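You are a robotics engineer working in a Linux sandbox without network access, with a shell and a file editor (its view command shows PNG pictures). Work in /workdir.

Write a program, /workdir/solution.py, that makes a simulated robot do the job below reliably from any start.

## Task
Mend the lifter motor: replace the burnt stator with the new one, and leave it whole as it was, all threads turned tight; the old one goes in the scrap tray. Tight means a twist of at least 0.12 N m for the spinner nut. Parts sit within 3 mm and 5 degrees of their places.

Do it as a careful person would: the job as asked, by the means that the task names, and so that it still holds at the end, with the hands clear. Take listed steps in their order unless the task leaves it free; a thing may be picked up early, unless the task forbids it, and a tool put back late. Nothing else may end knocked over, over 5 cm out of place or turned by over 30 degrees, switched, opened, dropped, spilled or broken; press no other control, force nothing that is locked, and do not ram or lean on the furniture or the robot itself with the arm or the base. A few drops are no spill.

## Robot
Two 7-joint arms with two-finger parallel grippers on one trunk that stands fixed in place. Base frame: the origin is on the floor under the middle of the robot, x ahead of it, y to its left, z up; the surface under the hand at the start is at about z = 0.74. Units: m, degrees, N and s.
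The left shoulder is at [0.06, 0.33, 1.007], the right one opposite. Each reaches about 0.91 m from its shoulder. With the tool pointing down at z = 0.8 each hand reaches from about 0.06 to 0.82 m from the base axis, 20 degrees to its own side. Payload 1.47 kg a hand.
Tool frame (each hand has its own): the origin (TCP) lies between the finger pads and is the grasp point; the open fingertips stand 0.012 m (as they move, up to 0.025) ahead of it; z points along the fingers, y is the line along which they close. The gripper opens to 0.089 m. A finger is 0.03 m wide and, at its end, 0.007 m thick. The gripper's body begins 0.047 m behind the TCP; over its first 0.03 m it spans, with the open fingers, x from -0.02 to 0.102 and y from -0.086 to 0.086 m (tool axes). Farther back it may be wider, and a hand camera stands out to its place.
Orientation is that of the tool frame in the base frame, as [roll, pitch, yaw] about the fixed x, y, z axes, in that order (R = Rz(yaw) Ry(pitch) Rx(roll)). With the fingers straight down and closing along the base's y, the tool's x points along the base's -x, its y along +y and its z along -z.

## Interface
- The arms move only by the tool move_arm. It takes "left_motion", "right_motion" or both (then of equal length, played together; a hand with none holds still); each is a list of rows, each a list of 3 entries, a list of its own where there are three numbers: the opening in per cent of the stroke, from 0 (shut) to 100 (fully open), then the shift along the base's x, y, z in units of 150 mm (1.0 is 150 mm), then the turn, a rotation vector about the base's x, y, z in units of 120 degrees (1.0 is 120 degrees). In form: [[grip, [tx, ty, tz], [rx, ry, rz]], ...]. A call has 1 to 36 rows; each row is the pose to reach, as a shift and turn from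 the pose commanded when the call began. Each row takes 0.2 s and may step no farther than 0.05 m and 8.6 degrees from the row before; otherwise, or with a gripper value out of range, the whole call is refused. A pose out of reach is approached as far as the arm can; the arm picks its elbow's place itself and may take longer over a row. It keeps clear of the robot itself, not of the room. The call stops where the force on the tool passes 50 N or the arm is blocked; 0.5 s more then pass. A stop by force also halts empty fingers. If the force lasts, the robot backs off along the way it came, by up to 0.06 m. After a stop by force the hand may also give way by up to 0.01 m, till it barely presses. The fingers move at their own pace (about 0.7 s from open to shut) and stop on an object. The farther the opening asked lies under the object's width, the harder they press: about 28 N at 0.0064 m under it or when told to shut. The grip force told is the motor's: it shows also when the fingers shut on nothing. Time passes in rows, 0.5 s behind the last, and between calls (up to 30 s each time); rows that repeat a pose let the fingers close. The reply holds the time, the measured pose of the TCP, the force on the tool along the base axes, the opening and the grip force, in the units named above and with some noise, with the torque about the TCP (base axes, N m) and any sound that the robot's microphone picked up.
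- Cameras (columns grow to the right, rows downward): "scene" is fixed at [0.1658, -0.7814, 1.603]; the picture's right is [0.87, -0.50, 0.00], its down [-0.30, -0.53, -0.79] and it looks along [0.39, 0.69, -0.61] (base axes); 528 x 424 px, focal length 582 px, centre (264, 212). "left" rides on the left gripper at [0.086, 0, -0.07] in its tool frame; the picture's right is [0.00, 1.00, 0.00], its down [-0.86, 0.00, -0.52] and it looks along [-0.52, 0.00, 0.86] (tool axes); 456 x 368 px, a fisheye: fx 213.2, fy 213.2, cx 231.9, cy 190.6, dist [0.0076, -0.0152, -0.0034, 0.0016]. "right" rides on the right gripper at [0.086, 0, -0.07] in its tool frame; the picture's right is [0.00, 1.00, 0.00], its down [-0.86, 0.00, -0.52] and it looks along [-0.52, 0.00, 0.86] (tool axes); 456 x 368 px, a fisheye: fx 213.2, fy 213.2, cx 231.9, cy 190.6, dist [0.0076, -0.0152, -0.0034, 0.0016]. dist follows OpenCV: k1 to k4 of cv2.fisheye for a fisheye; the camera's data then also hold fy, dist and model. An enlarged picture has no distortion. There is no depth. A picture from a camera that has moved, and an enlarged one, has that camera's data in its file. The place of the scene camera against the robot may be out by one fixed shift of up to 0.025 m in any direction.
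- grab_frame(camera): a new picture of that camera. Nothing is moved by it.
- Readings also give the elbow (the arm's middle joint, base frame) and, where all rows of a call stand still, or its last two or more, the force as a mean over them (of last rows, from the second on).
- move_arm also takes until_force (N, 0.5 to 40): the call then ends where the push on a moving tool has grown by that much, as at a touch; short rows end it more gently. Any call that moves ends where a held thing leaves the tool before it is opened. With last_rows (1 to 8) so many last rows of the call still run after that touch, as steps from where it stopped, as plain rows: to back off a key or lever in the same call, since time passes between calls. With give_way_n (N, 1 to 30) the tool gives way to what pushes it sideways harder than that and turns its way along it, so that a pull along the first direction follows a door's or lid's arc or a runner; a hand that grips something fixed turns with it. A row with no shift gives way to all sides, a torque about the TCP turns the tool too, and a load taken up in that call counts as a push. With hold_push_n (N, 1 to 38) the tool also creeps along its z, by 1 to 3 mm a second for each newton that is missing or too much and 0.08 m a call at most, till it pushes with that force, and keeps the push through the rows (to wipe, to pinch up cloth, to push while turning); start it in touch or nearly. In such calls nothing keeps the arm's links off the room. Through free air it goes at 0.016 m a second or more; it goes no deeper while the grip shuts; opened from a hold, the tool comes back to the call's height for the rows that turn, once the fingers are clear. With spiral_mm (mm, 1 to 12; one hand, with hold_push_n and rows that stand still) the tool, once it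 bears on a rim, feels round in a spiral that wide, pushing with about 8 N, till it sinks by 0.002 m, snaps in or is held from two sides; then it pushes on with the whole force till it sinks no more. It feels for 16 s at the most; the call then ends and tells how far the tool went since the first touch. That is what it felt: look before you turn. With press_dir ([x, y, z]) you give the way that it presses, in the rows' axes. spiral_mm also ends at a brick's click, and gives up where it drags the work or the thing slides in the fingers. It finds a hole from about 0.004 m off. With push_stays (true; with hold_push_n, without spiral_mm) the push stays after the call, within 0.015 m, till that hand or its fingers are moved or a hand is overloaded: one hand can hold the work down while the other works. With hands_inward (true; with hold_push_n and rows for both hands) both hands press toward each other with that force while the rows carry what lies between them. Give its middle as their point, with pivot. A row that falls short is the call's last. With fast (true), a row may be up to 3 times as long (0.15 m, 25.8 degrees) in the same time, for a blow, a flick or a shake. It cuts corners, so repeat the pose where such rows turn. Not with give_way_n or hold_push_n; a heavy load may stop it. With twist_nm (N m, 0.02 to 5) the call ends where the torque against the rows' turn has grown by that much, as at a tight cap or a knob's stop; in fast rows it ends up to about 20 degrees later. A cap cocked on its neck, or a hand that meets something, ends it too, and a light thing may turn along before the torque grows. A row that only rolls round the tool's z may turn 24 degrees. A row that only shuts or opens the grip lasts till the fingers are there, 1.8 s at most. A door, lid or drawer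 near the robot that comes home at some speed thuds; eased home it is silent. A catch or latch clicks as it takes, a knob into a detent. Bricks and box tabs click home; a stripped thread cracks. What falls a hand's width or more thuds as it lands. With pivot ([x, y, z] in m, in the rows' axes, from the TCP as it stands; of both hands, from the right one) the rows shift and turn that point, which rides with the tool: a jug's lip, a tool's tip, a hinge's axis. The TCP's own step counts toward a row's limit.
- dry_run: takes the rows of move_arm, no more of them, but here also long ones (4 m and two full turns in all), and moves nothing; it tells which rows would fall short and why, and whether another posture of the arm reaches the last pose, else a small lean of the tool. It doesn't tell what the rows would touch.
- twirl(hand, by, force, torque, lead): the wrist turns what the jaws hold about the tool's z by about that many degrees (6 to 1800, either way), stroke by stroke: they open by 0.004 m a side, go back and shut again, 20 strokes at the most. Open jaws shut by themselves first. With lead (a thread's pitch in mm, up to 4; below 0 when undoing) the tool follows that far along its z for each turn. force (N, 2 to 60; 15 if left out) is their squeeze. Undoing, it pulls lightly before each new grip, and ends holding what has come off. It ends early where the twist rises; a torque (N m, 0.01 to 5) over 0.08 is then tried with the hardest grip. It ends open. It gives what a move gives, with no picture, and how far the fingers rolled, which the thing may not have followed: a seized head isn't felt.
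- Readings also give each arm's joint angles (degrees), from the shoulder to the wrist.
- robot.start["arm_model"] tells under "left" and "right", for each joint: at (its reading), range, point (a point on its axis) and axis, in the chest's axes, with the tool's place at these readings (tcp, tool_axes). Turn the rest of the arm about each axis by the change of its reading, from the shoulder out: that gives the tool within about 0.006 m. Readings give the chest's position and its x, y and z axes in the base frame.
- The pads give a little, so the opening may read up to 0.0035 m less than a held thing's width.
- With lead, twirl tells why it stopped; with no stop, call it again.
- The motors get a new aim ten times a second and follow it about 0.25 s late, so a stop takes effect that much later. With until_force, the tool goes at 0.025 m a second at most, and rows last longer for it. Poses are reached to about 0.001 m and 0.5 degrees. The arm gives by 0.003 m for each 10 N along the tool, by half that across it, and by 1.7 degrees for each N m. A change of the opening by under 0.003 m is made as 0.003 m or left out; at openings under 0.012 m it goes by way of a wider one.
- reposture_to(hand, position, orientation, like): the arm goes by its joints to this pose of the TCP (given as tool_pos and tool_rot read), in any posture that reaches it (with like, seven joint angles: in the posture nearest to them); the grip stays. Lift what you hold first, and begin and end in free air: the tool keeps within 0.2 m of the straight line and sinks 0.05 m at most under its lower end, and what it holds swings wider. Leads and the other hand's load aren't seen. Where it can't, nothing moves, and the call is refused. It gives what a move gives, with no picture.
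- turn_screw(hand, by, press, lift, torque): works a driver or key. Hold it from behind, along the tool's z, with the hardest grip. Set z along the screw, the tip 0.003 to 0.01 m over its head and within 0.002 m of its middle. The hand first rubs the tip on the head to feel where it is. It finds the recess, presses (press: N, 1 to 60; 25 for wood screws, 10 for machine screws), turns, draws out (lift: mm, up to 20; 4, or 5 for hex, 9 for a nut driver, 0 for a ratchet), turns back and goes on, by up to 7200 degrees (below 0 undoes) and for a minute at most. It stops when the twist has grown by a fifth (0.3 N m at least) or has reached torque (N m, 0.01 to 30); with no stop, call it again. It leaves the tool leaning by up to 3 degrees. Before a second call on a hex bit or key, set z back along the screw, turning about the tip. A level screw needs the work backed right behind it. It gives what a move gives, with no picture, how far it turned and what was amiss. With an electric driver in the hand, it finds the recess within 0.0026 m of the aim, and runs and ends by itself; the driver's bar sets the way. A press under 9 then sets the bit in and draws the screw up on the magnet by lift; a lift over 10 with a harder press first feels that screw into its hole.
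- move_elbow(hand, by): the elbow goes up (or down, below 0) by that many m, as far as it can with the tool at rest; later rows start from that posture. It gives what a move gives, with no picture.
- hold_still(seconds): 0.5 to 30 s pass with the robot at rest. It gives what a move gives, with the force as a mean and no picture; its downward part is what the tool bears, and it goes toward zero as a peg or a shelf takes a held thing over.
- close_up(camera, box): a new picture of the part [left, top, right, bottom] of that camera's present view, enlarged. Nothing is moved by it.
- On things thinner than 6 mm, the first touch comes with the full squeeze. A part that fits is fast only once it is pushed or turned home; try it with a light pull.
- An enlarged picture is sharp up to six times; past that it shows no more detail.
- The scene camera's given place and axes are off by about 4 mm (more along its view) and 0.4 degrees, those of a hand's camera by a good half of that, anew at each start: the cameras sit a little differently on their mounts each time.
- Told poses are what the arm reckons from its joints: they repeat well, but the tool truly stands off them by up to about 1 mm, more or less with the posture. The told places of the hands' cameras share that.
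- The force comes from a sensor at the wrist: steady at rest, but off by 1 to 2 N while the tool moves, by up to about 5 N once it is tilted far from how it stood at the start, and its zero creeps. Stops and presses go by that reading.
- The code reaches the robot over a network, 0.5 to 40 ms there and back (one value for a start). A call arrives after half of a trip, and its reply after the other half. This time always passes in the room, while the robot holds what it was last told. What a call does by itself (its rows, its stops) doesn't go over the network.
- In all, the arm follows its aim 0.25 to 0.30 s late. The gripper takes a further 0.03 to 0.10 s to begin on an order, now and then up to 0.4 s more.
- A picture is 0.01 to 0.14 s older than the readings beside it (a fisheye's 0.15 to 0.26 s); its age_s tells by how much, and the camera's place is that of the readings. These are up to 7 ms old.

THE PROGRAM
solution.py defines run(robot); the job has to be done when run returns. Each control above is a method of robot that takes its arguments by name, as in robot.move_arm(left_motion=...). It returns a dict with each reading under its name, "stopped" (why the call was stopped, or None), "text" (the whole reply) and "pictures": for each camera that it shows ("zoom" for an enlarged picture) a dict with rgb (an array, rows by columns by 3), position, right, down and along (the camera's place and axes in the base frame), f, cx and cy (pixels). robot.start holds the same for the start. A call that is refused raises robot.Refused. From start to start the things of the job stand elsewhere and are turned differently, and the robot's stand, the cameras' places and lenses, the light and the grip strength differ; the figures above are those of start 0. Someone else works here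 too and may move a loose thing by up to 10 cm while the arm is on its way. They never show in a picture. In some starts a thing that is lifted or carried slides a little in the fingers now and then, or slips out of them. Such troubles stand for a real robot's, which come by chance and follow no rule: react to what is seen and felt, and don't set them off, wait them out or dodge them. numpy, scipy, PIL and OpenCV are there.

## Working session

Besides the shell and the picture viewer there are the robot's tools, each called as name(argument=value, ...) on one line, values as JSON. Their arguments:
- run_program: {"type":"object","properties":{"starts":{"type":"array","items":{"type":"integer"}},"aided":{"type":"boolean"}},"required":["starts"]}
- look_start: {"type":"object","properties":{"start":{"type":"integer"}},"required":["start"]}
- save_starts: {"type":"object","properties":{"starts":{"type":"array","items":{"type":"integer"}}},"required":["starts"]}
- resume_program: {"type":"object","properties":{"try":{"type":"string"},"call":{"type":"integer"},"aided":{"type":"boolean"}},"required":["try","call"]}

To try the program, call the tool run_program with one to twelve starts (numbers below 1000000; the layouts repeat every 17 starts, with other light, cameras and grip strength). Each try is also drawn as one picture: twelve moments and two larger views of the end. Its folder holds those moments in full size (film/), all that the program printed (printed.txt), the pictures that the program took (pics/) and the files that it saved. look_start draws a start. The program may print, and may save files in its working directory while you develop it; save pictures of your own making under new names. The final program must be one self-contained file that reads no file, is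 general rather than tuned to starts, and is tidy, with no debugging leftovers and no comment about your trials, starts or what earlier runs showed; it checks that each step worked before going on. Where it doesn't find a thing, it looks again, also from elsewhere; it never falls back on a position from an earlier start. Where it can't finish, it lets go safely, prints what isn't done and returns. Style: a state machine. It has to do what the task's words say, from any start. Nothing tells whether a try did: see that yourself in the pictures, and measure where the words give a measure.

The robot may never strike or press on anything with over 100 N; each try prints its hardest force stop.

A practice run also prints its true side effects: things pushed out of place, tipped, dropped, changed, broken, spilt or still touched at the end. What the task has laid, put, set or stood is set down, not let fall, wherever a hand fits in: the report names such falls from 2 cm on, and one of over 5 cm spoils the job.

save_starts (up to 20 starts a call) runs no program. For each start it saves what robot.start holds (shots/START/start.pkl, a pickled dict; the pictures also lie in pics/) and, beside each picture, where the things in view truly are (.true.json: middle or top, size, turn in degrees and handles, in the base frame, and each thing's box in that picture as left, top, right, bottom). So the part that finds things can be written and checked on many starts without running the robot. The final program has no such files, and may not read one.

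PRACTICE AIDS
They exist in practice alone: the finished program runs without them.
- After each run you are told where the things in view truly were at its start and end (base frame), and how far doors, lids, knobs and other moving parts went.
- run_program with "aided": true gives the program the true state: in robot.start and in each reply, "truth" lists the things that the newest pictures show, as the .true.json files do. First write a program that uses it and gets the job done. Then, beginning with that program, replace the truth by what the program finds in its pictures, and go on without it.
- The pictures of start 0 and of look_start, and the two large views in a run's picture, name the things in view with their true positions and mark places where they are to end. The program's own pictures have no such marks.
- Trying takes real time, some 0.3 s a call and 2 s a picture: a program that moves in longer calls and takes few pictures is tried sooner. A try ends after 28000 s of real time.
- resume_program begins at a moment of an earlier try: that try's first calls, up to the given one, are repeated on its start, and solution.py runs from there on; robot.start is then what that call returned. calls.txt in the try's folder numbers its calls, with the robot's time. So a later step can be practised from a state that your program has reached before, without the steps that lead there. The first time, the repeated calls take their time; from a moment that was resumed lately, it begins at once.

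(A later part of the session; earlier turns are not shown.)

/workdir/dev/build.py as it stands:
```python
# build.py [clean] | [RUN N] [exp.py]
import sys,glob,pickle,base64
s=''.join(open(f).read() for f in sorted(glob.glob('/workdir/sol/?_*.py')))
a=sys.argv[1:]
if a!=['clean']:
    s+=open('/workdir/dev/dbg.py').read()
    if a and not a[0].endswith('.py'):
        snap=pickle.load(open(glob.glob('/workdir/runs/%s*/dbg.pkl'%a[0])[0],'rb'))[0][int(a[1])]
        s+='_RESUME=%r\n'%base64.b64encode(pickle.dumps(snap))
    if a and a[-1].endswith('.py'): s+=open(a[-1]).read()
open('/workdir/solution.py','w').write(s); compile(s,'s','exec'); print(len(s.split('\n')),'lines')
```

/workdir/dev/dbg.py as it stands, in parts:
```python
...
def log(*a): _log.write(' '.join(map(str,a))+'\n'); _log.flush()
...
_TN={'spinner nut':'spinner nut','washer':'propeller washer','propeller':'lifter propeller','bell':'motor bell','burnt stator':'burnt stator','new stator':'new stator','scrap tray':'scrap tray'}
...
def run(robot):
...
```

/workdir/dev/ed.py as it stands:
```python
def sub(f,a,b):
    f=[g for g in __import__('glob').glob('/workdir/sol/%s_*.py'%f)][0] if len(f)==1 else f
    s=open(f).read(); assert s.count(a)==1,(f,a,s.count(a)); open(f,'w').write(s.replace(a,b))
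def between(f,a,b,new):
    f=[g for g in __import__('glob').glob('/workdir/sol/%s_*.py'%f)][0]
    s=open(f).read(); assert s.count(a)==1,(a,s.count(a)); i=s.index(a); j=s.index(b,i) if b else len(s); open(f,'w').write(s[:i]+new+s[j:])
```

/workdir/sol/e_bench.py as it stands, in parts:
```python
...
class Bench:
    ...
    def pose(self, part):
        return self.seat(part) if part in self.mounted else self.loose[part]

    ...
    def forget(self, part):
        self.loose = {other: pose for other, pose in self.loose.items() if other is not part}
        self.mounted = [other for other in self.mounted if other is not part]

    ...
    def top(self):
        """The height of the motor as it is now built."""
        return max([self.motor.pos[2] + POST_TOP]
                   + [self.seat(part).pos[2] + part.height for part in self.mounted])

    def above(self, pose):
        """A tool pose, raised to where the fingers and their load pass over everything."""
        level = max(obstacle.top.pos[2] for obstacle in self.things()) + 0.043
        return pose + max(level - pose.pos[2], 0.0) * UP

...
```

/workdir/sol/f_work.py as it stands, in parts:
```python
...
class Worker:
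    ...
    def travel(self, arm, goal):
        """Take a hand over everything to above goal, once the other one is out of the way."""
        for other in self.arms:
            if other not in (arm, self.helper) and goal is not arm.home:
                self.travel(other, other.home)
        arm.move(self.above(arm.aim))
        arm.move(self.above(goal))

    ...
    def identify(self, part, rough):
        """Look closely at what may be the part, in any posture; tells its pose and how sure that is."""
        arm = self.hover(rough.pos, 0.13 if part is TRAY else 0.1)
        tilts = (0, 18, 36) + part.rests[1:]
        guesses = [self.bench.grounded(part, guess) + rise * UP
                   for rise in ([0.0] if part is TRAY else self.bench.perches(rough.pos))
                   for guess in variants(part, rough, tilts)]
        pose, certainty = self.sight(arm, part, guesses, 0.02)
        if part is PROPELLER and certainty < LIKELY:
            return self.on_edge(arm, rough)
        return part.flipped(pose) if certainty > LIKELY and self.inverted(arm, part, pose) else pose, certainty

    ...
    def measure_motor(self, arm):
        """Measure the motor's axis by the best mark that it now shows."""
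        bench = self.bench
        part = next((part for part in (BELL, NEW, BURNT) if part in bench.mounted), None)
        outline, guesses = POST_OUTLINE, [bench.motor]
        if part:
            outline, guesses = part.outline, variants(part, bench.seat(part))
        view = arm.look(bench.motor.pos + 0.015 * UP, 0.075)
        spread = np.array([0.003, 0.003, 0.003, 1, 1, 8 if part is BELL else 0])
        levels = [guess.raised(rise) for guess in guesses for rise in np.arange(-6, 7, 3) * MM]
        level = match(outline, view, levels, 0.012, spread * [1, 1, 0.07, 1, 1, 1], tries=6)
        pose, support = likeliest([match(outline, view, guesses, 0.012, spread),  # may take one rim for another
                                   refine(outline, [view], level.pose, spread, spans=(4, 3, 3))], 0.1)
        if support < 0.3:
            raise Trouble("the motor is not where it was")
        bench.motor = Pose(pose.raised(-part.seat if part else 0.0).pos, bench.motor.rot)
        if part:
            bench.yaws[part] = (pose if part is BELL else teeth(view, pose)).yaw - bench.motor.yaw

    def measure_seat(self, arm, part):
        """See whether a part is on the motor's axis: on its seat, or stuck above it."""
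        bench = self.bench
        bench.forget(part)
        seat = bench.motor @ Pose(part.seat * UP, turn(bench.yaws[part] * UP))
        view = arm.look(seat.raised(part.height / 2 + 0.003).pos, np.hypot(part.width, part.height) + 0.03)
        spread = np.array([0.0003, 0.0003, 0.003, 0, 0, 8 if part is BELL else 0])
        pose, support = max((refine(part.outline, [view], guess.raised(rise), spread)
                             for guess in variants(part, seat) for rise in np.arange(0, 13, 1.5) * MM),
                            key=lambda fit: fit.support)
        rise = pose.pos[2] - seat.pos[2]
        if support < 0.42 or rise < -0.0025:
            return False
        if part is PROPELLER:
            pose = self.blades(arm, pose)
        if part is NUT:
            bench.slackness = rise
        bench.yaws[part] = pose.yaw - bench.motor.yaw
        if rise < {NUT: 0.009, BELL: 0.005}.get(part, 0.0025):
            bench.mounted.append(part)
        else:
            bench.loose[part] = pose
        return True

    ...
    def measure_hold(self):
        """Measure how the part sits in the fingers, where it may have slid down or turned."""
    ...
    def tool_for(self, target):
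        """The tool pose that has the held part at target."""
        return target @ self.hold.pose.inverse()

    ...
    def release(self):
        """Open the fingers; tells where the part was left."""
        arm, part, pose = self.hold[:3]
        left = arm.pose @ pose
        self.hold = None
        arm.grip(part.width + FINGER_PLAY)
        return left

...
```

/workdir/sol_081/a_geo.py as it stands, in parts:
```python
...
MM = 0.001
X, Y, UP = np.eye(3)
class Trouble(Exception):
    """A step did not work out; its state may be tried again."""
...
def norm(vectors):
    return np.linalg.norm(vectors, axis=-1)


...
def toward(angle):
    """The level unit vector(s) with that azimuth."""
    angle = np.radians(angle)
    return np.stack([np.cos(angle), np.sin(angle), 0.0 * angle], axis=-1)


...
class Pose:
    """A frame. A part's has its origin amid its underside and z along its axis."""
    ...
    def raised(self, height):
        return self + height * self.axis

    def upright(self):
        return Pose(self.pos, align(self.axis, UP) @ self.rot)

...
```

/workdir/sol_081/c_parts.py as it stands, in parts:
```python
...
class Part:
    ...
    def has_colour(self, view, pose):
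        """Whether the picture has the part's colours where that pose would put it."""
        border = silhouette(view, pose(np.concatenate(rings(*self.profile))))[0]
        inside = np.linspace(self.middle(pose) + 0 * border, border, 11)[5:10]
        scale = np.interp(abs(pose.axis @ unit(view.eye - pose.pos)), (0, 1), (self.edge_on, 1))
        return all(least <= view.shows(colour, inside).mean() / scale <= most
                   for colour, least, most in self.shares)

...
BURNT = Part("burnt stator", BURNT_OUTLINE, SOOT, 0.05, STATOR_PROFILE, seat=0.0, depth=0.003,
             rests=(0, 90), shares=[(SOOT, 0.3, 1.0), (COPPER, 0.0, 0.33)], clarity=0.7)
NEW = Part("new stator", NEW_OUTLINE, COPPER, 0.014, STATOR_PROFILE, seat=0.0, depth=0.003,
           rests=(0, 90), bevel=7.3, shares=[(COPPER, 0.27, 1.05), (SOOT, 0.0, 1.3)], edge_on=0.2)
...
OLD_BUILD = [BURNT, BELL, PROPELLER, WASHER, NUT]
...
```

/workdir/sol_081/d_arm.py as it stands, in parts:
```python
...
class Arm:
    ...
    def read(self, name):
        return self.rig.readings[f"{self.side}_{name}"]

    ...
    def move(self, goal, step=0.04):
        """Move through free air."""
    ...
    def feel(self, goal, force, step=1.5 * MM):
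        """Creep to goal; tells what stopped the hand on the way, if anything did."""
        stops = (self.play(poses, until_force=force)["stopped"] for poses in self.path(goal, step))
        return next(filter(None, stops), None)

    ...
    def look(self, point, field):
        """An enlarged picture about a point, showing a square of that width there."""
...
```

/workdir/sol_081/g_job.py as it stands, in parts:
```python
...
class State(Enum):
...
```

```bash
cd /workdir && cat sol/g_job.py && sed -n 1,140p sol/e_bench.py
```

```text
# ----------------------------------------------------------------------------- the job

class State(Enum):
    SURVEY = "find the motor"
    REVIEW = "look the board over"
    SEARCH = "find the {}"
    RIGHT = "stand the {} up"
    MOVE = "move the {} to a free place"
    SHOVE = "push the {} into the open"
    UNSCREW = "unscrew the {}"
    LIFT_OFF = "lift off the {}"
    PULL_OFF = "pull off the {}"
    SCRAP = "lay the {} in the scrap tray"
    FIT = "fit the {}"
    ALIGN = "turn the {} as it was"
    SNAP = "snap the {} home"
    TIGHTEN = "tighten the {}"
    INSPECT = "inspect the work"
    DONE = "done"


ATTEMPTS = 8
BELL_TOP = 0.0178
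THREAD_PITCH = 0.001
THREAD_LENGTH = 0.006
TIGHTENING_TORQUE = 0.2
YAW_TOLERANCE = 2.5
NUDGES = MM * np.array([(0, 0, 0), (1.2, 0, 0), (-1.2, 0, 0), (0, 1.2, 0), (0, -1.2, 0),
                        (2.4, 0, 0), (-2.4, 0, 0)])


class Job(Worker):
    """The state machine. What is known of the bench decides which state comes next."""

    def __init__(self, robot):
        super().__init__(robot)
        self.done = set()
        self.attempts = Counter()
        self.propeller_yaw = None
        self.handlers = {
            State.SURVEY: self.survey, State.REVIEW: self.review, State.SEARCH: self.find,
            State.RIGHT: self.relocate, State.MOVE: self.relocate, State.SHOVE: self.shove,
            State.UNSCREW: self.unscrew, State.LIFT_OFF: self.lift_off, State.PULL_OFF: self.pull_off,
            State.SCRAP: self.scrap, State.FIT: self.fit, State.ALIGN: self.align,
            State.SNAP: self.snap, State.TIGHTEN: self.tighten, State.INSPECT: self.inspect}

    def old_yaw(self, part):
        """How a part, or the one that it replaces, was turned on the motor."""
        return self.propeller_yaw if part is PROPELLER else self.bench.yaws[BURNT if part is NEW else part]

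    def skew(self, part):
        """How far the new stator's teeth, or the propeller's blades, are turned from how they were."""
        return wrap(self.bench.yaws[part] - self.old_yaw(part), 30 if part is NEW else 180)

    def step(self):
        """The step of the repair that is due, and the part that it is about."""
        mounted = self.bench.mounted
        if BURNT in mounted[:-1]:
            return {NUT: State.UNSCREW, BELL: State.PULL_OFF}.get(mounted[-1], State.LIFT_OFF), mounted[-1]
        if State.SCRAP not in self.done:
            return State.SCRAP, BURNT
        if BELL in mounted and State.SNAP not in self.done:
            return State.SNAP, BELL
        for part, fastener in (NEW, BELL), (PROPELLER, NUT):
            if part in mounted and fastener not in mounted and abs(self.skew(part)) > YAW_TOLERANCE:
                if self.attempts[State.ALIGN, part] < ATTEMPTS / 2:
                    return State.ALIGN if part is mounted[-1] else State.LIFT_OFF, mounted[-1]
        for part in (WASHER, NUT) if BELL in mounted else ():
            if self.bench.under_blades(part, self.arms):
                return (State.LIFT_OFF, mounted[-1]) if PROPELLER in mounted else (State.MOVE, part)
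        if len(mounted) < len(NEW_BUILD):
            return State.FIT, NEW_BUILD[len(mounted)]
        return next((state for state in (State.TIGHTEN, State.INSPECT) if state not in self.done), State.DONE), NUT

    def due(self):
        """The next state: the step that is due, or what has to be put right before it."""
        bench = self.bench
        if State.SURVEY not in self.done:
            return State.SURVEY, BELL
        state, part = self.step()
        if state is not State.DONE and State.REVIEW not in self.done:
            return State.REVIEW, part
        for other, pose in bench.loose.items():
            if pose.pos[2] > bench.motor.pos[2] + 0.01:  # it has come to lie on the motor
                state, part = State.MOVE, other
        for needed in (part, TRAY) if state is State.SCRAP else (part,):
            if not bench.knows(needed):
                return State.SEARCH, needed
        if part in bench.loose:
            if bench.pick_up(part, self.arms):
                return State.RIGHT if bench.loose[part].tilt > FALLEN else state, part
            if not (part is BURNT and bench.in_tray(part)):
                blocker = bench.blocker(part, self.arms)
                return (State.MOVE, blocker) if blocker else (State.SHOVE, part)
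        return state, part

    def run(self):
        state, part = self.due()
        while state is not State.DONE and self.attempts[state, part] < ATTEMPTS:
            self.attempts[state, part] += state is not State.REVIEW
            self.done.discard(State.REVIEW)
            try:
                self.handlers[state](part)
            except Trouble as trouble:
                print(f"Setback while trying to {state.value.format(part.name)}: {trouble}.")
                self.recover()
            self.relax()
            state, part = self.due()
        for arm in self.arms:
            with suppress(Trouble):
                self.travel(arm, arm.home)
        if state is State.DONE:
            print("The motor is mended, and the burnt stator lies in the scrap tray.")
        else:
            print(f"Not done: could not {state.value.format(part.name)}, nor do what follows.")

    def recover(self):
        """Free the hands: lift them clear, and lay down what is still held."""
        with suppress(Trouble):
            if self.hold:
                self.check_hold()
        for arm in sorted(self.arms, key=lambda arm: arm is self.helper):
            with suppress(Trouble):
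                if not (self.hold and self.hold.arm is arm) and arm.opening < arm.gap - 3 * MM:
                    arm.grip(arm.gap + FINGER_PLAY)
                arm.move(self.above(arm.aim))
        self.helper = None
        for lay_down in (self.park, self.park, self.park, self.let_down):
            self.relax()
            with suppress(Trouble):
                if self.hold:
                    lay_down()

    def relax(self):
        for arm in self.arms:
            with suppress(Trouble):
                if arm.cramped:
                    arm.relax()

    # --- the states

    def survey(self, _):
        for arm in self.arms:
            self.calibrate(arm)
        self.find_motor()
        for arm in sorted(self.arms, key=lambda arm: arm is self.nearest(self.bench.motor.pos)):
            self.balance_colours(arm)
        self.bench.yaws[PROPELLER] = 90.0
        self.measure_turn(PROPELLER)
        self.propeller_yaw = self.bench.yaws[PROPELLER]
        self.done.add(State.SURVEY)

    def review(self, _):
        """Search for all that has been moved, or has not been seen since it was lost."""
        self.done.add(State.REVIEW)
        wanted = NEW_BUILD + [TRAY] + ([] if State.SCRAP in self.done else [BURNT])
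        for part in self.strays() + [part for part in wanted if not self.bench.knows(part)]:
            with suppress(Trouble):
                self.find(part)

    def relocate(self, part):
        self.take(part, self.bench.pick_up(part, self.arms))
        self.park()

    def shove(self, part):
        """Stroke a part into the open, and have it searched for again."""
        stroke = self.bench.way_out(part, self.arms)
        self.bench.forget(part)
        if stroke is None:
            raise Trouble("no hand has room to push it")
        arm, start, shift = stroke
        arm.opening = 0.0
        self.travel(arm, start + 0.03 * UP)
        self.lower(arm, start + 0.006 * UP)
        arm.feel(start + -0.0025 * UP, 3, step=MM)
        arm.feel(arm.aim + shift, 6, step=2.5 * MM)
        arm.move(arm.aim + 0.003 * (UP - unit(shift)))
        arm.move(self.above(arm.aim))

    def unscrew(self, nut):
        """Twirling with lead pulls at the nut, which can lift the boom: that is for the last turn."""
        for _ in range(6):
            plan = self.choose(nut, self.arms, CENTRED)
            self.reach(nut, plan)
            arm, turns = plan.arm, (THREAD_LENGTH - self.bench.slackness) / THREAD_PITCH
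            if turns > 1.3:
                arm.twirl(by=-360 * min(turns - 0.5, 3), force=30, torque=0.6)
                continue
            if turns < 0.3:  # a nut that merely sits on its thread clings to it, so it is run on first
                arm.twirl(by=540, force=30, lead=THREAD_PITCH / MM)
            reply = arm.twirl(by=-900, force=30, lead=-THREAD_PITCH / MM)
            if "come off" in (reply["stopped"] or ""):
                hold = self.grasp(nut, plan)
                if not self.snagged(arm, nut):
                    self.lift(hold)
                    return self.park()
                arm.grip(nut.width + FINGER_PLAY)
        raise Trouble("it does not come off its thread")

    def lift_off(self, part):
        self.take(part, self.choose(part, self.arms, ANY_STYLE))
        self.park()

    def pull_off(self, bell):
        """The bell is snapped on and the boom lies loose, so the other hand holds the boom down."""
        bench = self.bench
        helper = self.nearest(bench.motor(Y))
        puller = next(arm for arm in self.arms if arm is not helper)
        rot = turn(-30 * bench.motor.rot[:, 0]) @ tool_rot(bench.board().yaw)
        press = Pose((0, 0.072, -0.002), bench.motor.rot.T @ rot).raised(-fingertip(0.0))
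        helper.opening = STROKE
        self.travel(helper, bench.motor @ press)
        self.measure_motor(helper)
        helper.grip(0.0)
        helper.move(self.above(bench.motor @ press))
        self.lower(helper, bench.motor @ press + 0.008 * UP)
        if not helper.feel(bench.motor @ press + -0.006 * UP, 4):
            raise Trouble("the boom is not felt")
        helper.play([helper.aim + -0.009 * UP])
        self.helper = helper
        plan = self.choose(bell, [puller], [Style(lean=45)])
        self.reach(bell, plan)
        hold = self.grasp(bell, plan)
        puller.feel(puller.aim + 0.014 * UP, 35, step=0.8 * MM)
        self.lift(hold)
        self.helper = None
        helper.move(helper.aim + 0.06 * (UP + 0.6 * bench.motor.rot[:, 1]))
        self.park()

    def scrap(self, stator):
        bench = self.bench
        plan = bench.plan(stator, self.arms, ANY_STYLE, bench.loose[TRAY].raised(TRAY_FLOOR))
        if plan is None and bench.in_tray(stator):
            bench.forget(stator)
            return self.done.add(State.SCRAP)
        if plan is None:
            return self.relocate(stator)
        self.take(stator, plan)
        self.stand_back(bench.loose[TRAY].raised(TRAY_FLOOR) @ Pose((0, 0, 0), turn(plan.turn * UP)), 0.05, 0.0)
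        floor = self.measure(plan.arm, TRAY).raised(TRAY_FLOOR)
        cost, target = bench.best_turn(self.hold, floor)
        if not np.isfinite(cost):
            raise Trouble("the hand has no room in the tray")
        self.set_down(target)
        bench.forget(stator)
        self.done.add(State.SCRAP)

    def fit(self, part):
        bench = self.bench
        bench.yaws[part] = self.old_yaw(part)
        bench.slackness = THREAD_LENGTH
        period = {NUT: 15, NEW: 30}.get(part, 360)
        plan = bench.plan(part, self.arms, CENTRED if part is NUT else ANY_STYLE, bench.seat(part), period)
        if plan is None:
            return self.relocate(part)
        self.take(part, plan)
        arm = plan.arm
        bench.yaws[part] += plan.turn
        self.stand_back(bench.seat(part), 0.02, 0.04)
        self.measure_motor(arm)
        self.slide_on()
        if part is NUT:
            arm.twirl(by=720, force=30, lead=THREAD_PITCH / MM)
        self.release()
        bench.mounted.append(part)
        arm.move(self.above(arm.aim))
        self.measure_seat(arm, part)
        if part not in bench.mounted:
            raise Trouble("it is not seen on its seat")
        if part in (NEW, PROPELLER, WASHER):
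            self.measure_turn(PROPELLER if part is WASHER else part)  # the washer can turn the blades

    def slide_on(self):
        """Lower the held part over the post or shaft, feeling round if it lands on the top."""
        arm, part = self.hold[:2]
        seat = self.bench.seat(part)
        entry = self.bench.top() - seat.pos[2] + 0.003
        arm.move(self.above(self.tool_for(seat)))
        for nudge in NUDGES @ turn(heading_of(arm.aim.rot) * UP).T:
            if not self.measure_hold() or part is NUT and not self.can_twirl():
                raise Trouble("it sits badly in the fingers")
            arm.move(self.tool_for(seat) + nudge + entry * UP)
            arm.feel(self.tool_for(seat) + nudge + -0.012 * UP, 7, step=1.2 * MM)
            self.check_hold()
            if self.is_down(seat) or self.measure_hold() and self.is_down(seat):
                return
            arm.move(Pose([*arm.aim.pos[:2], self.tool_for(seat).pos[2] + entry], arm.aim.rot))
        raise Trouble("it does not slide on")

    def can_twirl(self):
        """Whether the held part is straight in the fingers, and they reach down to its wall."""
        _, part, pose = self.hold[:3]
        return pose.tilt > 176 and pose.pos[2] - fingertip(part.width) < part.wall.max() - 0.004

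    def is_down(self, seat):
        return self.hold.arm.pose.pos[2] - self.tool_for(seat).pos[2] < 0.004

    def align(self, part):
        """Turn a part where it sits."""
        skew, plan = self.skew(part), self.choose(part, self.arms, ANY_STYLE)
        self.reach(part, plan)
        self.grasp(part, plan)
        self.bench.yaws[part] -= skew
        plan.arm.move(self.bench.seat(part) @ plan.grip)
        plan.arm.grip(part.width + FINGER_PLAY)
        self.measure_turn(part)

    def measure_turn(self, part):
        """Measure how a part is turned on the motor, always from the same place."""
        self.measure(self.approach_motor(), part)

    def snap(self, bell):
        """The bell would slip in a grip, so the fingertips push on it, astride its collar."""
        bench = self.bench
        arm = self.nearest(bench.motor.pos)
        arm.opening = 0.023
        push = Pose(BELL_TOP * UP, tool_rot(arm.outward(bench.motor.pos))).raised(-fingertip(arm.opening))
        self.travel(arm, push + bench.seat(bell).pos + 0.04 * UP)
        push += self.measure(arm, bell).pos
        arm.move(push + 0.035 * UP)
        if not arm.feel(push + -0.012 * UP, 4, step=2.5 * MM) or arm.pose.pos[2] > push.pos[2] + 0.005:
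            raise Trouble("the fingertips do not come down on it")
        for force in (26, 36):
            arm.press(force)
            if "snap" in self.rig.heard.rpartition("pop")[2]:
                return self.done.add(State.SNAP)
        raise Trouble("no snap is heard")

    def tighten(self, nut):
        for _ in range(5):
            plan = self.choose(nut, self.arms, CENTRED)
            self.reach(nut, plan)
            reply = plan.arm.twirl(by=1080, force=30, lead=THREAD_PITCH / MM, torque=TIGHTENING_TORQUE)
            if "torque asked for" in (reply["stopped"] or ""):
                return self.done.add(State.TIGHTEN)
        raise Trouble("the twist does not rise")

    def inspect(self, nut):
        """See that the tight nut is down on the washer, and that the tray holds the burnt stator."""
        bench = self.bench
        self.measure(self.approach_motor(), nut)
        if bench.slackness > THREAD_LENGTH / 2:
            self.done.remove(State.TIGHTEN)
            self.unscrew(nut)
            raise Trouble("the nut stuck fast above its seat")
        tray = bench.loose.get(TRAY)
        if tray:
            floor = itertools.product(np.linspace(-0.04, 0.04, 21), np.linspace(-0.03, 0.03, 15), [0.01])
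            view = self.hover(tray.pos, 0.13).look(tray.pos, 0.12)
            if view.shows(SOOT, tray(list(floor))[None]).mean() < 0.08:
                self.done.remove(State.SCRAP)
                raise Trouble("the burnt stator is not in the tray")
        self.done.add(State.INSPECT)


def run(robot):
    Job(robot).run()

# ----------------------------------------------------------------------------- planning

# A way to grip: the fingers' lean, how far the part sits off their middle, the share of its wall
# that they leave out, and how far out on the propeller's blades they close.
Style = namedtuple("Style", "lean offset rise station", defaults=[0, 0.0, 0.0, 0.0])
# grip: the tool in the part's frame. turn: what is added to the target's yaw.
# stance: how the part is to touch the board when it is laid down. thin: too thin to be felt.
Plan = namedtuple("Plan", "cost arm grip turn stance thin", defaults=[0.0, Pose((0, 0, 0)), False])

BOARD_TOP, POST_TOP = -0.024, 0.017  # over the stator's seat
BOARD_HALF, BOARD_THICKNESS = np.array([0.13, 0.21]), 0.014
STUDS = ((-0.085, 0.0), (-0.082, 0.062), (0.088, 0.087))  # they stand on the board, about the seat
TRAY_FLOOR = 0.004
FALLEN, INVERTED = 45, 150  # tilts
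FINGER_PLAY = 0.010
TIPPING_WAY = 0.010  # of the propeller, as it falls flat from its edge
HEADINGS = np.arange(0.0, 360.0, 15.0)
CENTRED = [Style()]
ANY_STYLE = ([Style(lean) for lean in (0, 15, 30, 45)]
             + [Style(0, offset) for offset in (-0.009, 0.009, -0.012, 0.012)]
             + [Style(lean, offset, 0.5) for lean in (0, 15) for offset in (0.0, -0.012, 0.012)])
BY_A_BLADE = [Style(station=side * station) for station in (0.033, 0.05, 0.07) for side in (-1, 1)]
LEANS, OFFSETS = np.arange(-30.0, 61.0, 10.0), MM * np.arange(-15, 16, 3)


def face_up(pose):
    """The propeller's pose, rolled about its blades until it lies flat with its top up."""
    along = pose.rot[:, 0]
    across = unit(np.cross(UP, along))
    return PROPELLER.turned(pose, np.column_stack([along, across, np.cross(along, across)]) @ pose.rot.T)


def shape(part, pose):
    """The blocks that a part fills."""
    if part is TRAY:
        return ([block(pose, (x, 0, part.height), 0, 0.033, 0.002) for x in (-0.0435, 0.0435)]
                + [block(pose, (0, y, part.height), 0.043, 0, 0.002) for y in (-0.0335, 0.0335)])
    if part is PROPELLER:
        return [block(face_up(pose), (0, 0, part.height), 0.09, 0, 0.011)]
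    rise = np.sin(np.radians(pose.tilt)) * UP
    return [Block(Pose(pose.raised(height).pos + radius * rise), 0, 0, radius)
            for radius, height in part.profile]


def grip_on(part, heading, style=Style()):
    """The tool in the frame of a part that it holds by the sides."""
    drift = style.lean / 45 * (0.027 if part is WASHER else 0.012)  # toward the fingers' low corner
    anchor = np.array([max(style.offset - drift, -0.012), 0.0, fingertip(part.width)])
    wall = part.wall.max() - part.depth
    rise = np.clip((FINGER_HALF_WIDTH + anchor[0]) * np.sin(np.radians(style.lean)),
                   style.rise * wall, wall - 1.5 * MM)
    rot = tool_rot(heading, style.lean)
    return Pose(style.station * X + (part.depth + rise) * UP - rot @ anchor, rot)


def clasp(part, rot, leans, offset):
    """A grip on a fallen part that leaves the fingers off the floor at each of these leans.

    rot: the part's axes in the tool's frame. Tells the tool in the part's frame, and the share
    of the part's wall that lies between the pads.
    """
    tip = fingertip(part.width)
    middles = offset * X + (tip + MM * np.arange(-12, 2))[:, None] * UP
    origins = middles - part.wall.mean() * rot[:, 2]
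    wall = origins[:, None] + np.linspace(*part.wall, 12)[:, None] * rot[:, 2]
    cover = np.mean((np.abs(wall[..., 0]) < FINGER_HALF_WIDTH - MM) & (wall[..., 2] < tip - 2 * MM), axis=1)
    for lean in leans:
        up = tool_rot(0, lean)[2]
        floor = origins @ up + part.lowest(angle_between(rot[:, 2], up))
        cover *= tip * up[2] - FINGER_HALF_WIDTH * abs(up[0]) > floor + MM
    best = np.argmax(cover - 10 * norm(middles - (tip - 0.008) * UP))
    return Pose(origins[best], rot).inverse(), cover[best]


class Bench:
    """What is known of the things on the table, and where a hand has room among them."""

    def __init__(self):
        self.motor = None  # the stator's seat; its y runs along the boom
        self.mounted = list(OLD_BUILD)
        self.loose = {}
        self.slackness = 0.0  # of the nut: how far it stands over its seat
        self.yaws = dict.fromkeys(OLD_BUILD + [NEW], 0.0)
        self.missed = {part: [] for part in self.yaws}  # headings from which a grip has failed

    def board(self):
        """The middle of the board's top; its x points away from the robot."""
        return Pose(self.motor.pos + BOARD_TOP * UP, turn(wrap(self.motor.yaw, 180) * UP))

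    def floor(self, point, margin=0.0):
        """The height of the board at a point that is on it by that margin, else of the table."""
        board = self.board()
        beyond = np.any(np.abs(board.inverse()(point)[:2]) > BOARD_HALF - margin)
        return board.pos[2] - BOARD_THICKNESS * beyond

    def grounded(self, part, pose):
        """A pose, raised or lowered until the part touches the floor."""
        return pose + (self.floor(part.middle(pose)) - pose.pos[2] - part.lowest(pose.tilt)) * UP

    def perches(self, point):
        """The heights over the floor at which a part may lie near a point, given what stands there."""
        heights = [thing.top.pos[2] - self.floor(point) for thing in self.things() if gaps(point, thing)[0] < 0.01]
        return np.arange(0.0, max(heights + [0.0]) + 0.004, 0.008)

    def sunk(self, part, pose):
        """Whether a pose would have a part reach into what it lies on."""
        body = pose(np.concatenate(rings(*part.profile))[::15])
        return any(point[2] < self.floor(point, 0.004) - 0.002 for point in body)

    def seat(self, part):
        height = part.seat + (self.slackness if part is NUT else 0.0)
        return self.motor @ Pose(height * UP, turn(self.yaws[part] * UP))

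    def pose(self, part):
        return self.seat(part) if part in self.mounted else self.loose[part]

    def knows(self, part):
        return part in self.mounted or part in self.loose

    def in_tray(self, part):
        if part not in self.loose or TRAY not in self.loose:
            return False
        middle = self.loose[TRAY].inverse()(part.middle(self.loose[part]))
        return np.all(np.abs(middle) < [TRAY.length / 2, TRAY.width / 2, TRAY.height])

    def forget(self, part):
        self.loose = {other: pose for other, pose in self.loose.items() if other is not part}
        self.mounted = [other for other in self.mounted if other is not part]

    def boom(self):
        """Blocks for the boom, with the motor's foot at one end and its clamp at the other."""
        motor = self.motor
        return [block(motor, (0, 0, 0), radius=0.022), block(motor, (0, 0, POST_TOP), radius=0.006),
                block(motor, (0, 0, -0.008), 0.021, 0.021), block(motor, (0, 0.06, -0.006), 0, 0.06, 0.009),
                block(motor, (0, 0.13, 0.002), 0.022, 0.022)]

    def things(self, but=None):
        """Blocks for all that stands on the board or beside it."""
        blocks = self.boom() + [block(self.motor, (x, y, -0.008), radius=0.007) for x, y in STUDS]
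```

```bash
cd /workdir && cat sol/c_parts.py | sed -n 1,145p; cat dev/dbg.py
```

```text
# ----------------------------------------------------------------------------- the things

def rings(*profile):
    return [ring(radius, height) for radius, height in profile]


def rounded_box(length, width, corner, height):
    """Points round a rectangle with rounded corners."""
    outward = ring(1.0, 0.0, 72)
    return corner * outward + np.sign(outward) * [length - corner, width - corner, 0] + height * UP


def box_rim(length, width, height, tint):
    """The straight stretches of a level rectangle's edge, given its half sizes."""
    edges = []
    for out, along, reach, span in ((X, Y, length, width - 7), (Y, X, width, length - 7)):
        for sign in (-1, 1):
            middle = sign * reach * out + height * UP
            edges.append(line(middle - span * along, middle + span * along, sign * out, tint, 24))
    return edges


def finger_outline(gap):
    """The edges of both fingers that a hand's camera sees, in the tool's frame."""
    edges = []
    for sign in (-1, 1):
        corner, mirror = np.array([0, sign * gap / 2, fingertip(gap)]) / MM, np.array([1, sign, 1])
        for start, end, outward in (((16, 7.2, -5), (16, 7.2, -17), Y),
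                                    ((15.4, 3, -1.35), (15.4, 6, -1.35), X),
                                    ((9, 0, -1.4), (-9, 0, -1.4), -Y),
                                    ((-14.2, 0, -6), (-14.2, 0, -14), -Y)):
            edges.append(line(corner + mirror * start, corner + mirror * end, mirror * outward, -LIGHT))
    return Outline(edges)


NUT_OUTLINE = Outline([rim(10.05, 11.65, ANY, NEAR, count=60)],
                      rings((9.95, 0.3), (9.95, 11.85), (9.4, 14), (8.67, 17), (6.96, 20),
                            (4.6, 22.5), (1.5, 24.5)))
WASHER_OUTLINE = Outline([rim(4.4, 6, ANY, count=30), rim(10.6, 6, LIGHT, NEAR)],
                         rings((10.9, 0.1), (10.9, 5.6)), RED)
HUB_OUTLINE = Outline([rim(3.3, 10, -LIGHT, count=30), rim(8.92, 9.6, ANY, count=60),
                       rim(8.9, 0, -BLUE, NEAR)])
BELL_OUTLINE = Outline(
    [rim(3.71, 17.8, -BLUE, count=16, centre=14.05 * toward(60.0 * k + 30)) for k in range(6)]
    + [rim(9.04, 21.3, -BLUE, FAR), rim(2, 46, ANY, count=16), rim(3, 44.7, ANY, FAR, count=24)],
    rings((21.06, 0), (21.06, 16.1), (19.5, 17.8)), BLUE)
POST_OUTLINE = Outline([rim(6.06, 14.5, LIGHT, NEAR), rim(4.83, 17, LIGHT, FAR),
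                        rim(3.55, 17, ANY, NEAR), rim(21.07, -0.6, ANY, FAR, count=80)])
STATOR_HULL = rings((17.5, 1.8), (17.45, 12.2))
NEW_OUTLINE = Outline([rim(6.3, 14, ANY), rim(9, 13.4, STEEL, count=60),
                       rim(16, 12.3, -STEEL, count=80), rim(17.35, 12.2, ANY, NEAR, count=60)],
                      STATOR_HULL, ANY)
BURNT_OUTLINE = Outline([rim(6.3, 14, ANY), rim(9, 13.4, LIGHT), rim(16, 12.3, DARK)], STATOR_HULL, DARK)
TRAY_OUTLINE = Outline(box_rim(42, 32, 23.5, -LIGHT) + box_rim(44.9, 34.9, 23.5, RED),
                       [rounded_box(44.9, 34.9, 7, 23.5), rounded_box(43, 33, 7, 1)], RED)
BOARD_OUTLINE = Outline(box_rim(128, 208, -24, BLUE))

NUT_PROFILE = MM * np.array([(9.9, 0), (9.9, 12), (7, 20), (2, 25)])
WASHER_PROFILE = MM * np.array([(11, 0), (11, 6)])
HUB_PROFILE = MM * np.array([(9, 0), (9, 10)])
BELL_PROFILE = MM * np.array([(21, 0), (21, 16), (19.5, 18), (9, 21.5), (3, 46)])
STATOR_PROFILE = MM * np.array([(9, 0), (17.3, 1.8), (17.3, 12.2), (9, 14)])
TRAY_PROFILE = MM * np.array([(35, 0), (35, 24)])


SOOT, COPPER, COBALT = Colour(0, 180, 0.0, 88), Colour(16, 13, 0.38, 999), Colour(212, 18, 0.25, 999)


class Part:
    """A loose thing.

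    patch: no patch of its colour is so wide.
    shares: colours, with the least and the most that it shows of each; most have their own all over.
    edge_on: how much of those it shows when it is seen from the side.
    clarity: the support that a fit of its outline is sure to have in a clear view.
    profile: radii and heights of the circles round it.
    seat: its underside over the stator's. depth: the fingertips over its underside in a grip.
    rests: the tilts at which it is found lying; at the last it lies on its side with no prop.
    sway: from a tilt under this it falls upright.
    spins: the turns about its axis from which a fit has to start.
    bevel: the radius of the bevel in its bore, which alone marks its underside.
    """

    def __init__(self, name, outline, colour, patch, profile, length=0.0, seat=None, depth=None,
                 rests=(0,), sway=45, spins=(0,), bevel=None, shares=None, edge_on=1.0, clarity=0.76):
        self.name, self.outline, self.colour, self.patch = name, outline, colour, patch
        self.profile, self.seat, self.depth, self.clarity = profile, seat, depth, clarity
        self.rests, self.sway, self.spins, self.bevel, self.edge_on = rests, sway, spins, bevel, edge_on
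        self.shares = [(colour, 0.4, 1.0)] if shares is None else shares
        self.width, self.height = profile.max(axis=0) * [2, 1]
        self.length = max(length, self.width)
        self.wall = profile[profile[:, 0] == self.width / 2, 1]
        self.waist = min(self.height / 2, 0.0125)

    def middle(self, pose):
        """The middle of its bulk."""
        return pose.raised(self.waist).pos

    def has_colour(self, view, pose):
        """Whether the picture has the part's colours where that pose would put it."""
        border = silhouette(view, pose(np.concatenate(rings(*self.profile))))[0]
        inside = np.linspace(self.middle(pose) + 0 * border, border, 11)[5:10]
        scale = np.interp(abs(pose.axis @ unit(view.eye - pose.pos)), (0, 1), (self.edge_on, 1))
        return all(least <= view.shows(colour, inside).mean() / scale <= most
                   for colour, least, most in self.shares)

    def lowest(self, tilt):
        """The height of its lowest point over its origin."""
        return np.min(self.profile @ [-np.sin(np.radians(tilt)), np.cos(np.radians(tilt))])

    def stance(self, rot):
        """Its pose when it touches the plane z = 0, with its middle over the origin."""
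        pose = Pose((0, 0, 0), rot).raised(-self.waist)
        return pose + (-pose.pos[2] - self.lowest(pose.tilt)) * UP

    def turned(self, pose, rot):
        """A pose, turned about the part's middle."""
        return Pose(self.middle(pose), rot @ pose.rot).raised(-self.waist)

    def at_rest(self, pose):
        """A pose, tilted to the nearest one in which the part can lie."""
        rest = min(self.rests, key=lambda tilt: abs(tilt - pose.tilt))
        return self.turned(pose, turn((rest - pose.tilt) * unit(np.cross(UP, pose.axis))))

    def flipped(self, pose):
        return self.turned(pose, turn(180 * pose.rot[:, 0]))


NUT = Part("spinner nut", NUT_OUTLINE, Colour(41, 9, 0.54, 999), 0.04, NUT_PROFILE,
           seat=0.0415, depth=0.003, rests=(0, 90), sway=26)
WASHER = Part("washer", WASHER_OUTLINE, Colour(3, 10, 0.22, 999), 0.035, WASHER_PROFILE,
              seat=0.035, depth=0.001, rests=(0, 90))
PROPELLER = Part("propeller", HUB_OUTLINE, Colour(21, 7, 0.33, 999), 0.035, HUB_PROFILE, length=0.2,
                 seat=0.025, depth=0.002, bevel=4.5, shares=[])  # glare bleaches its hub
BELL = Part("bell", BELL_OUTLINE, COBALT, 0.06, BELL_PROFILE, seat=0.003, depth=0.005,
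            rests=(0, 95, 122), sway=44, spins=(0, -20, 20), shares=[(COBALT, 0.2, 1.0)])
BURNT = Part("burnt stator", BURNT_OUTLINE, SOOT, 0.05, STATOR_PROFILE, seat=0.0, depth=0.003,
             rests=(0, 90), shares=[(SOOT, 0.3, 1.0), (COPPER, 0.0, 0.33)], clarity=0.7)
NEW = Part("new stator", NEW_OUTLINE, COPPER, 0.014, STATOR_PROFILE, seat=0.0, depth=0.003,
           rests=(0, 90), bevel=7.3, shares=[(COPPER, 0.27, 1.05), (SOOT, 0.0, 1.3)], edge_on=0.2)
TRAY = Part("scrap tray", TRAY_OUTLINE, Colour(3, 10, 0.35, 999), 0.11, TRAY_PROFILE, length=0.09,
            spins=range(0, 180, 15), clarity=0.5)
OLD_BUILD = [BURNT, BELL, PROPELLER, WASHER, NUT]
NEW_BUILD = [NEW, BELL, PROPELLER, WASHER, NUT]


# ---- DEV ONLY
import pickle as _pk, base64 as _b64, sys as _sys, traceback as _tb, builtins as _bi
np.set_printoptions(precision=4,suppress=True,linewidth=200)
_log=open('log.txt','w'); _N=[0]; _T={}; _FITS=[]; _SNAP={}
def log(*a): _log.write(' '.join(map(str,a))+'\n'); _log.flush()
def print(*a): log('PRINT',*a); _bi.print(*a)
_PARTS={p.name:p for p in OLD_BUILD+[NEW,TRAY]}
_TN={'spinner nut':'spinner nut','washer':'propeller washer','propeller':'lifter propeller','bell':'motor bell','burnt stator':'burnt stator','new stator':'new stator','scrap tray':'scrap tray'}
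_ON={id(p.outline):p.name for p in _PARTS.values()}; _ON[id(POST_OUTLINE)]='post'; _ON[id(BOARD_OUTLINE)]='board'
_call=Rig.call
def _c(self,control,**kw):
    _N[0]+=1
    try: rep=_call(self,control,**kw)
    except Trouble as e: log(_N[0],'REFUSED',e); raise
    t=rep.get('truth')
    for o in (t['things'] if isinstance(t,dict) else t or []):
        if 'centre' in o: _T[o['name']]=o
    if control=='close_up': _c.pic=rep['pictures']['zoom']; return rep
    h=kw.get('hand') or ('left' if 'left_motion' in kw else 'right')
    if h+'_tool_pos' in rep:
        extra=[l[:150] for l in rep['text'].split('\n') if not l.startswith(('left','right','chest','time','stopped'))]
        f=_sys._getframe(1); names=[]
        while f and len(names)<3:
            if f.f_code.co_name not in('<module>','play','<genexpr>','_h','run'): names.append(f.f_code.co_name)
            f=f.f_back
        log(' ',_N[0],'<'.join(names),h[0].upper(),len(kw.get(h+'_motion',[])),rep[h+'_tool_pos'],rep[h+'_tool_rot'],'J7',rep[h+'_joint angles'][6],'E%.2f'%rep[h+'_elbow'][2],'F',rep.get(h+'_mean force',rep[h+'_wrist_force']),'g',rep[h+'_finger_gap'],{k:v for k,v in kw.items() if 'motion' not in k and k!='hand'} or '',('STOP '+rep['stopped'][:(60 if 'as much as was asked' in rep['stopped'] else 300)]) if rep['stopped'] else '',extra or '')
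    return rep
Rig.call=_c
_R=[]; _L=['']
_refine=refine
def refine(*a,**k): f=_refine(*a,**k); _R.append(f); return f
_likeliest=likeliest
def likeliest(fits,m): f=_likeliest(fits,m); _L[0]=(_L[0]+' ')*(m>0.1)+'/'.join('%.2f%s'%(g.support,'*'*(g is f)) for g in fits); return f
def _err(part,p):
    o=_T.get(_TN[part.name]); return 'err %s tt %s'%(np.round((p.raised(part.height/2).pos-o['centre'])/MM,1),o['tilt']) if o else ''
_match=match
def match(outline,view,guesses,*a,**k):
    fit=_match(outline,view,guesses,*a,**k); nm=_ON.get(id(outline),'finger'); p=fit.pose; s=''
    if nm in _PARTS and _TN[nm] in _T:
        o=_T[_TN[nm]]; s='err %s true tilt %s yaw %s'%(np.round((p.raised(_PARTS[nm].height/2).pos-o['centre'])/MM,1),o['tilt'],o['yaw'])
    if not _FITS or _FITS[-1]['n']!=_N[0] or fit.support>_FITS[-1]['sup']: log(' ',_N[0],'FIT',_sys._getframe(1).f_code.co_name,nm,'%.2f'%fit.support,p.pos,'tilt %.1f yaw %.1f'%(p.tilt,p.yaw),'moved',np.round((p.pos-guesses[0].pos)/MM,1),s)
    im=np.clip(view.rgb[:,:,::-1],0,255).astype(np.uint8).copy()
    for u,w in view.project(outline.trace(p,view)[0]):
        if abs(u)<2000 and abs(w)<2000: cv2.circle(im,(int(round(u)),int(round(w))),1,(0,255,0),-1)
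    cv2.putText(im,'%d %s %.2f'%(_N[0],nm,fit.support),(3,18),0,0.65,(0,255,255),2)
    if not _FITS or _FITS[-1]['n']!=_N[0] or fit.support>_FITS[-1]['sup']: cv2.imwrite('fit_%03d.jpg'%_N[0],im); _FITS[:]=[f for f in _FITS if f['n']!=_N[0]]; _FITS.append(dict(sup=fit.support,pic=dict(_c.pic,rgb=cv2.imencode('.png',np.asarray(_c.pic['rgb']))[1]),guess=(guesses[0].pos,guesses[0].rot),n=_N[0],name=nm,eye=view.eye,tool=(view.tool.pos,view.tool.rot),pose=(p.pos,p.rot),truth=dict(_T),by=_sys._getframe(1).f_code.co_name))
    return fit
def _dump(j):
    b=j.bench; P=lambda p:(p.pos,p.rot)
    return dict(motor=b.motor and P(b.motor),mounted=[p.name for p in b.mounted],loose={p.name:P(v) for p,v in b.loose.items()},yaws={p.name:v for p,v in b.yaws.items()},done=[s.name for s in j.done],
        arms=[dict(posture=a.posture,mount=P(a.mount),told=a.told_mounts,balance=a.balance,opening=a.opening,aim=P(a.aim),lens={k:(v if k!='rgb' else np.zeros(v.shape[:2]+(0,))) for k,v in a.lens.items()}) for a in j.arms],
        start={k:j.rig.robot.start[k] for k in('arm_model','chest position','chest axes')},n=_N[0],slack=b.slackness,py=j.propeller_yaw,heard=j.rig.heard)
def run(robot):
    S=_pk.loads(_b64.b64decode(_RESUME)) if _RESUME else None
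    if S:
        robot.start.update(S['start']); robot.start['pictures']={s:a['lens'] for s,a in zip(('left','right'),S['arms'])}; _N[0]=S['n']
    j=Job(robot)
    if S:
        b=j.bench; b.motor=Pose(*S['motor']); b.mounted=[_PARTS[n] for n in S['mounted']]; b.loose={_PARTS[n]:Pose(*v) for n,v in S['loose'].items()}
        b.yaws={_PARTS[n]:v for n,v in S['yaws'].items()}; b.slackness=S['slack']; j.done={State[n] for n in S['done']}; j.propeller_yaw=S.get('py',90.0); j.rig.heard=S.get('heard','')
        for a,d in zip(j.arms,S['arms']): a.posture=d.get('posture',[93.6,-26.3,-68.6,117.8,-25.5,74.0,0.0]); a.mount=Pose(*d['mount']); a.told_mounts=d['told']; a.opening=d['opening']; a.balance=d.get('balance',a.balance); a.aim=Pose(*d['aim'])
    def wrapped(state,fn):
        def _h(part):
            _SNAP[_N[0]]=_dump(j); log('STATE' if state is not State.REVIEW else ' state',_N[0],state.name,part.name,'t',j.rig.readings['time'])
            return fn(part)
        return _h
    _ms=j.measure_seat
    def ms(arm,part):
        _R.clear(); r=_ms(arm,part); f=max(_R,key=lambda f:f.support)
        log(' ',_N[0],'SEAT',part.name,r,'mounted' if part in j.bench.mounted else 'not','%.2f rise %.1f yaw %.1f'%(f.support,(f.pose.pos[2]-j.bench.motor.pos[2]-part.seat)/MM,j.bench.yaws[part]),'true',_T.get(_TN[part.name],{}).get('foot_top_z')); return r
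    j.measure_seat=ms
    _iv=j.inverted
    def iv(arm,part,pose):
        _R.clear(); r=_iv(arm,part,pose)
        if _R: log(' ',_N[0],'BEVEL',part.name,'%.2f'%_R[-1].support,'true tilt',_T.get(_TN[part.name],{}).get('tilt'))
        return r
    j.inverted=iv
    _rg=Bench.righting
    def rg(self,part,arms):
        p=_rg(self,part,arms); t=p and self.loose[part]@p.grip; log('  RIGHTING',part.name,p and (round(p.cost),p.arm.side,'head',round(heading_of(t.rot)),'lean',round(angle_between(t.axis,-UP)*np.sign(t.rot[2,0])),'to tilt',round(p.stance.tilt))); return p
    Bench.righting=rg
    _mh=j.measure_hold
    def mh():
        a=j.hold.pose; r=_mh(); b=j.hold.pose; log('  HOLD',j.hold.part.name,r,_L[0],'shift',np.round((b.pos-a.pos)/MM,1),'turn %.1f'%angle_between(a.axis,b.axis),_err(j.hold.part,j.hold.arm.pose@b)); return r
    j.measure_hold=mh
    _fd=j.find
    def fd(part):
        a=j.bench.loose.get(part); _fd(part); b=j.bench.pose(part); log('  FOUND',part.name,b.pos,'tilt %.0f'%b.tilt,_L[0],'was',a and np.round((a.pos-b.pos)/MM),_err(part,b))
    j.find=fd
    _plan=Bench.plan
    def plan(self,part,*a,**k):
        p=_plan(self,part,*a,**k); log('  PLAN',part.name,p and (float(round(p.cost,1)),p.arm.side,'head',round(heading_of((self.pose(part)@p.grip).rot)),'lean',round(angle_between(p.grip.axis,-UP)),'off',round(p.grip.inverse().pos[0]*1000),'turn',float(p.turn))); return p
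    Bench.plan=plan
    j.handlers[State.SEARCH]=j.find; j.handlers={s:wrapped(s,f) for s,f in j.handlers.items()}
    try: _EXPERIMENT(j) if _EXPERIMENT else j.run()
    except BaseException: print(_tb.format_exc()[-1500:])
    log('END',_N[0],j.rig.readings['time'])
    _pk.dump((_SNAP,_FITS),open('dbg.pkl','wb'))
_RESUME=None; _EXPERIMENT=None
```

```bash
cd /workdir && python - <<'E'
exec(open('dev/ed.py').read())
sub('f','tilts = (0, 18, 36) + part.rests[1:]','tilts = (0, 18, 36, 54) + part.rests[1:]')
sub('f','''        if support < 0.42 or rise < -0.0025:
            return False
''','''        if support < 0.42 or rise < -0.0025 or part in (NEW, BURNT) and not part.has_colour(view, pose):
            return False
''')
sub('f','''        if support < 0.3:
            raise Trouble("the motor is not where it was")
''','''        if support < 0.3:
            if part and part is bench.mounted[-1]:
                bench.forget(part)
            raise Trouble("the motor is not as it was")
''')
E
cat > dev/x_perch.py <<'E'
def print(*a):
    log('PRINT',*a); ('spoiled' in str(a[0])) or _bi.print(str(a[0])[:130])
def _EXPERIMENT(j):
    rng=np.random.default_rng(int(abs(j.arms[0].pose.pos[0])*1e5)); left=Counter({p:1 for p in OLD_BUILD+[NEW]}); left[BURNT]=left[NEW]=2
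    def spoil():
        arm,part=j.hold[:2]; left[part]-=1; b=j.bench
        j.measure_hold()
        seat=Pose(b.seat(part).pos,(arm.aim@j.hold.pose).upright().rot); off=rng.uniform(1.5,4.5 if part.width<0.03 else 6)*MM*toward(rng.uniform(0,360))
        goal=j.tool_for(seat)+off+(b.top()-seat.pos[2]+0.004)*UP
        j.travel(arm,goal); arm.feel(goal,3,step=0.003); j.release(); arm.move(j.above(arm.aim)); arm.look(seat.pos,0.2)
        o=_T[_TN[part.name]]; log('SPOIL',part.name,'off %.1f'%(norm(off)/MM),'lies at',np.round((o['centre']-seat.raised(part.height/2).pos)/MM),'tilt',o['tilt'])
        j.attempts.clear(); raise Trouble('spoiled')
    so=j.slide_on; sb=j.stand_back
    def slide_on():
        if left[j.hold.part]>0: spoil()
        so()
    def stand_back(*a):
        if j.hold.part is BURNT and left[BURNT]>0: spoil()
        sb(*a)
    j.slide_on=slide_on; j.stand_back=stand_back
    fd=j.find
    def find(part):
        try: fd(part)
        except Trouble as t:
            if 'nowhere' in str(t): raise RuntimeError('ABORT '+str(t))
            raise
    j.find=find; j.handlers[State.SEARCH]=find
    j.run()
E
python dev/build.py dev/x_perch.py; awk 'length>115' sol/*.py | wc -l
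```

```text
2090 lines
0
```

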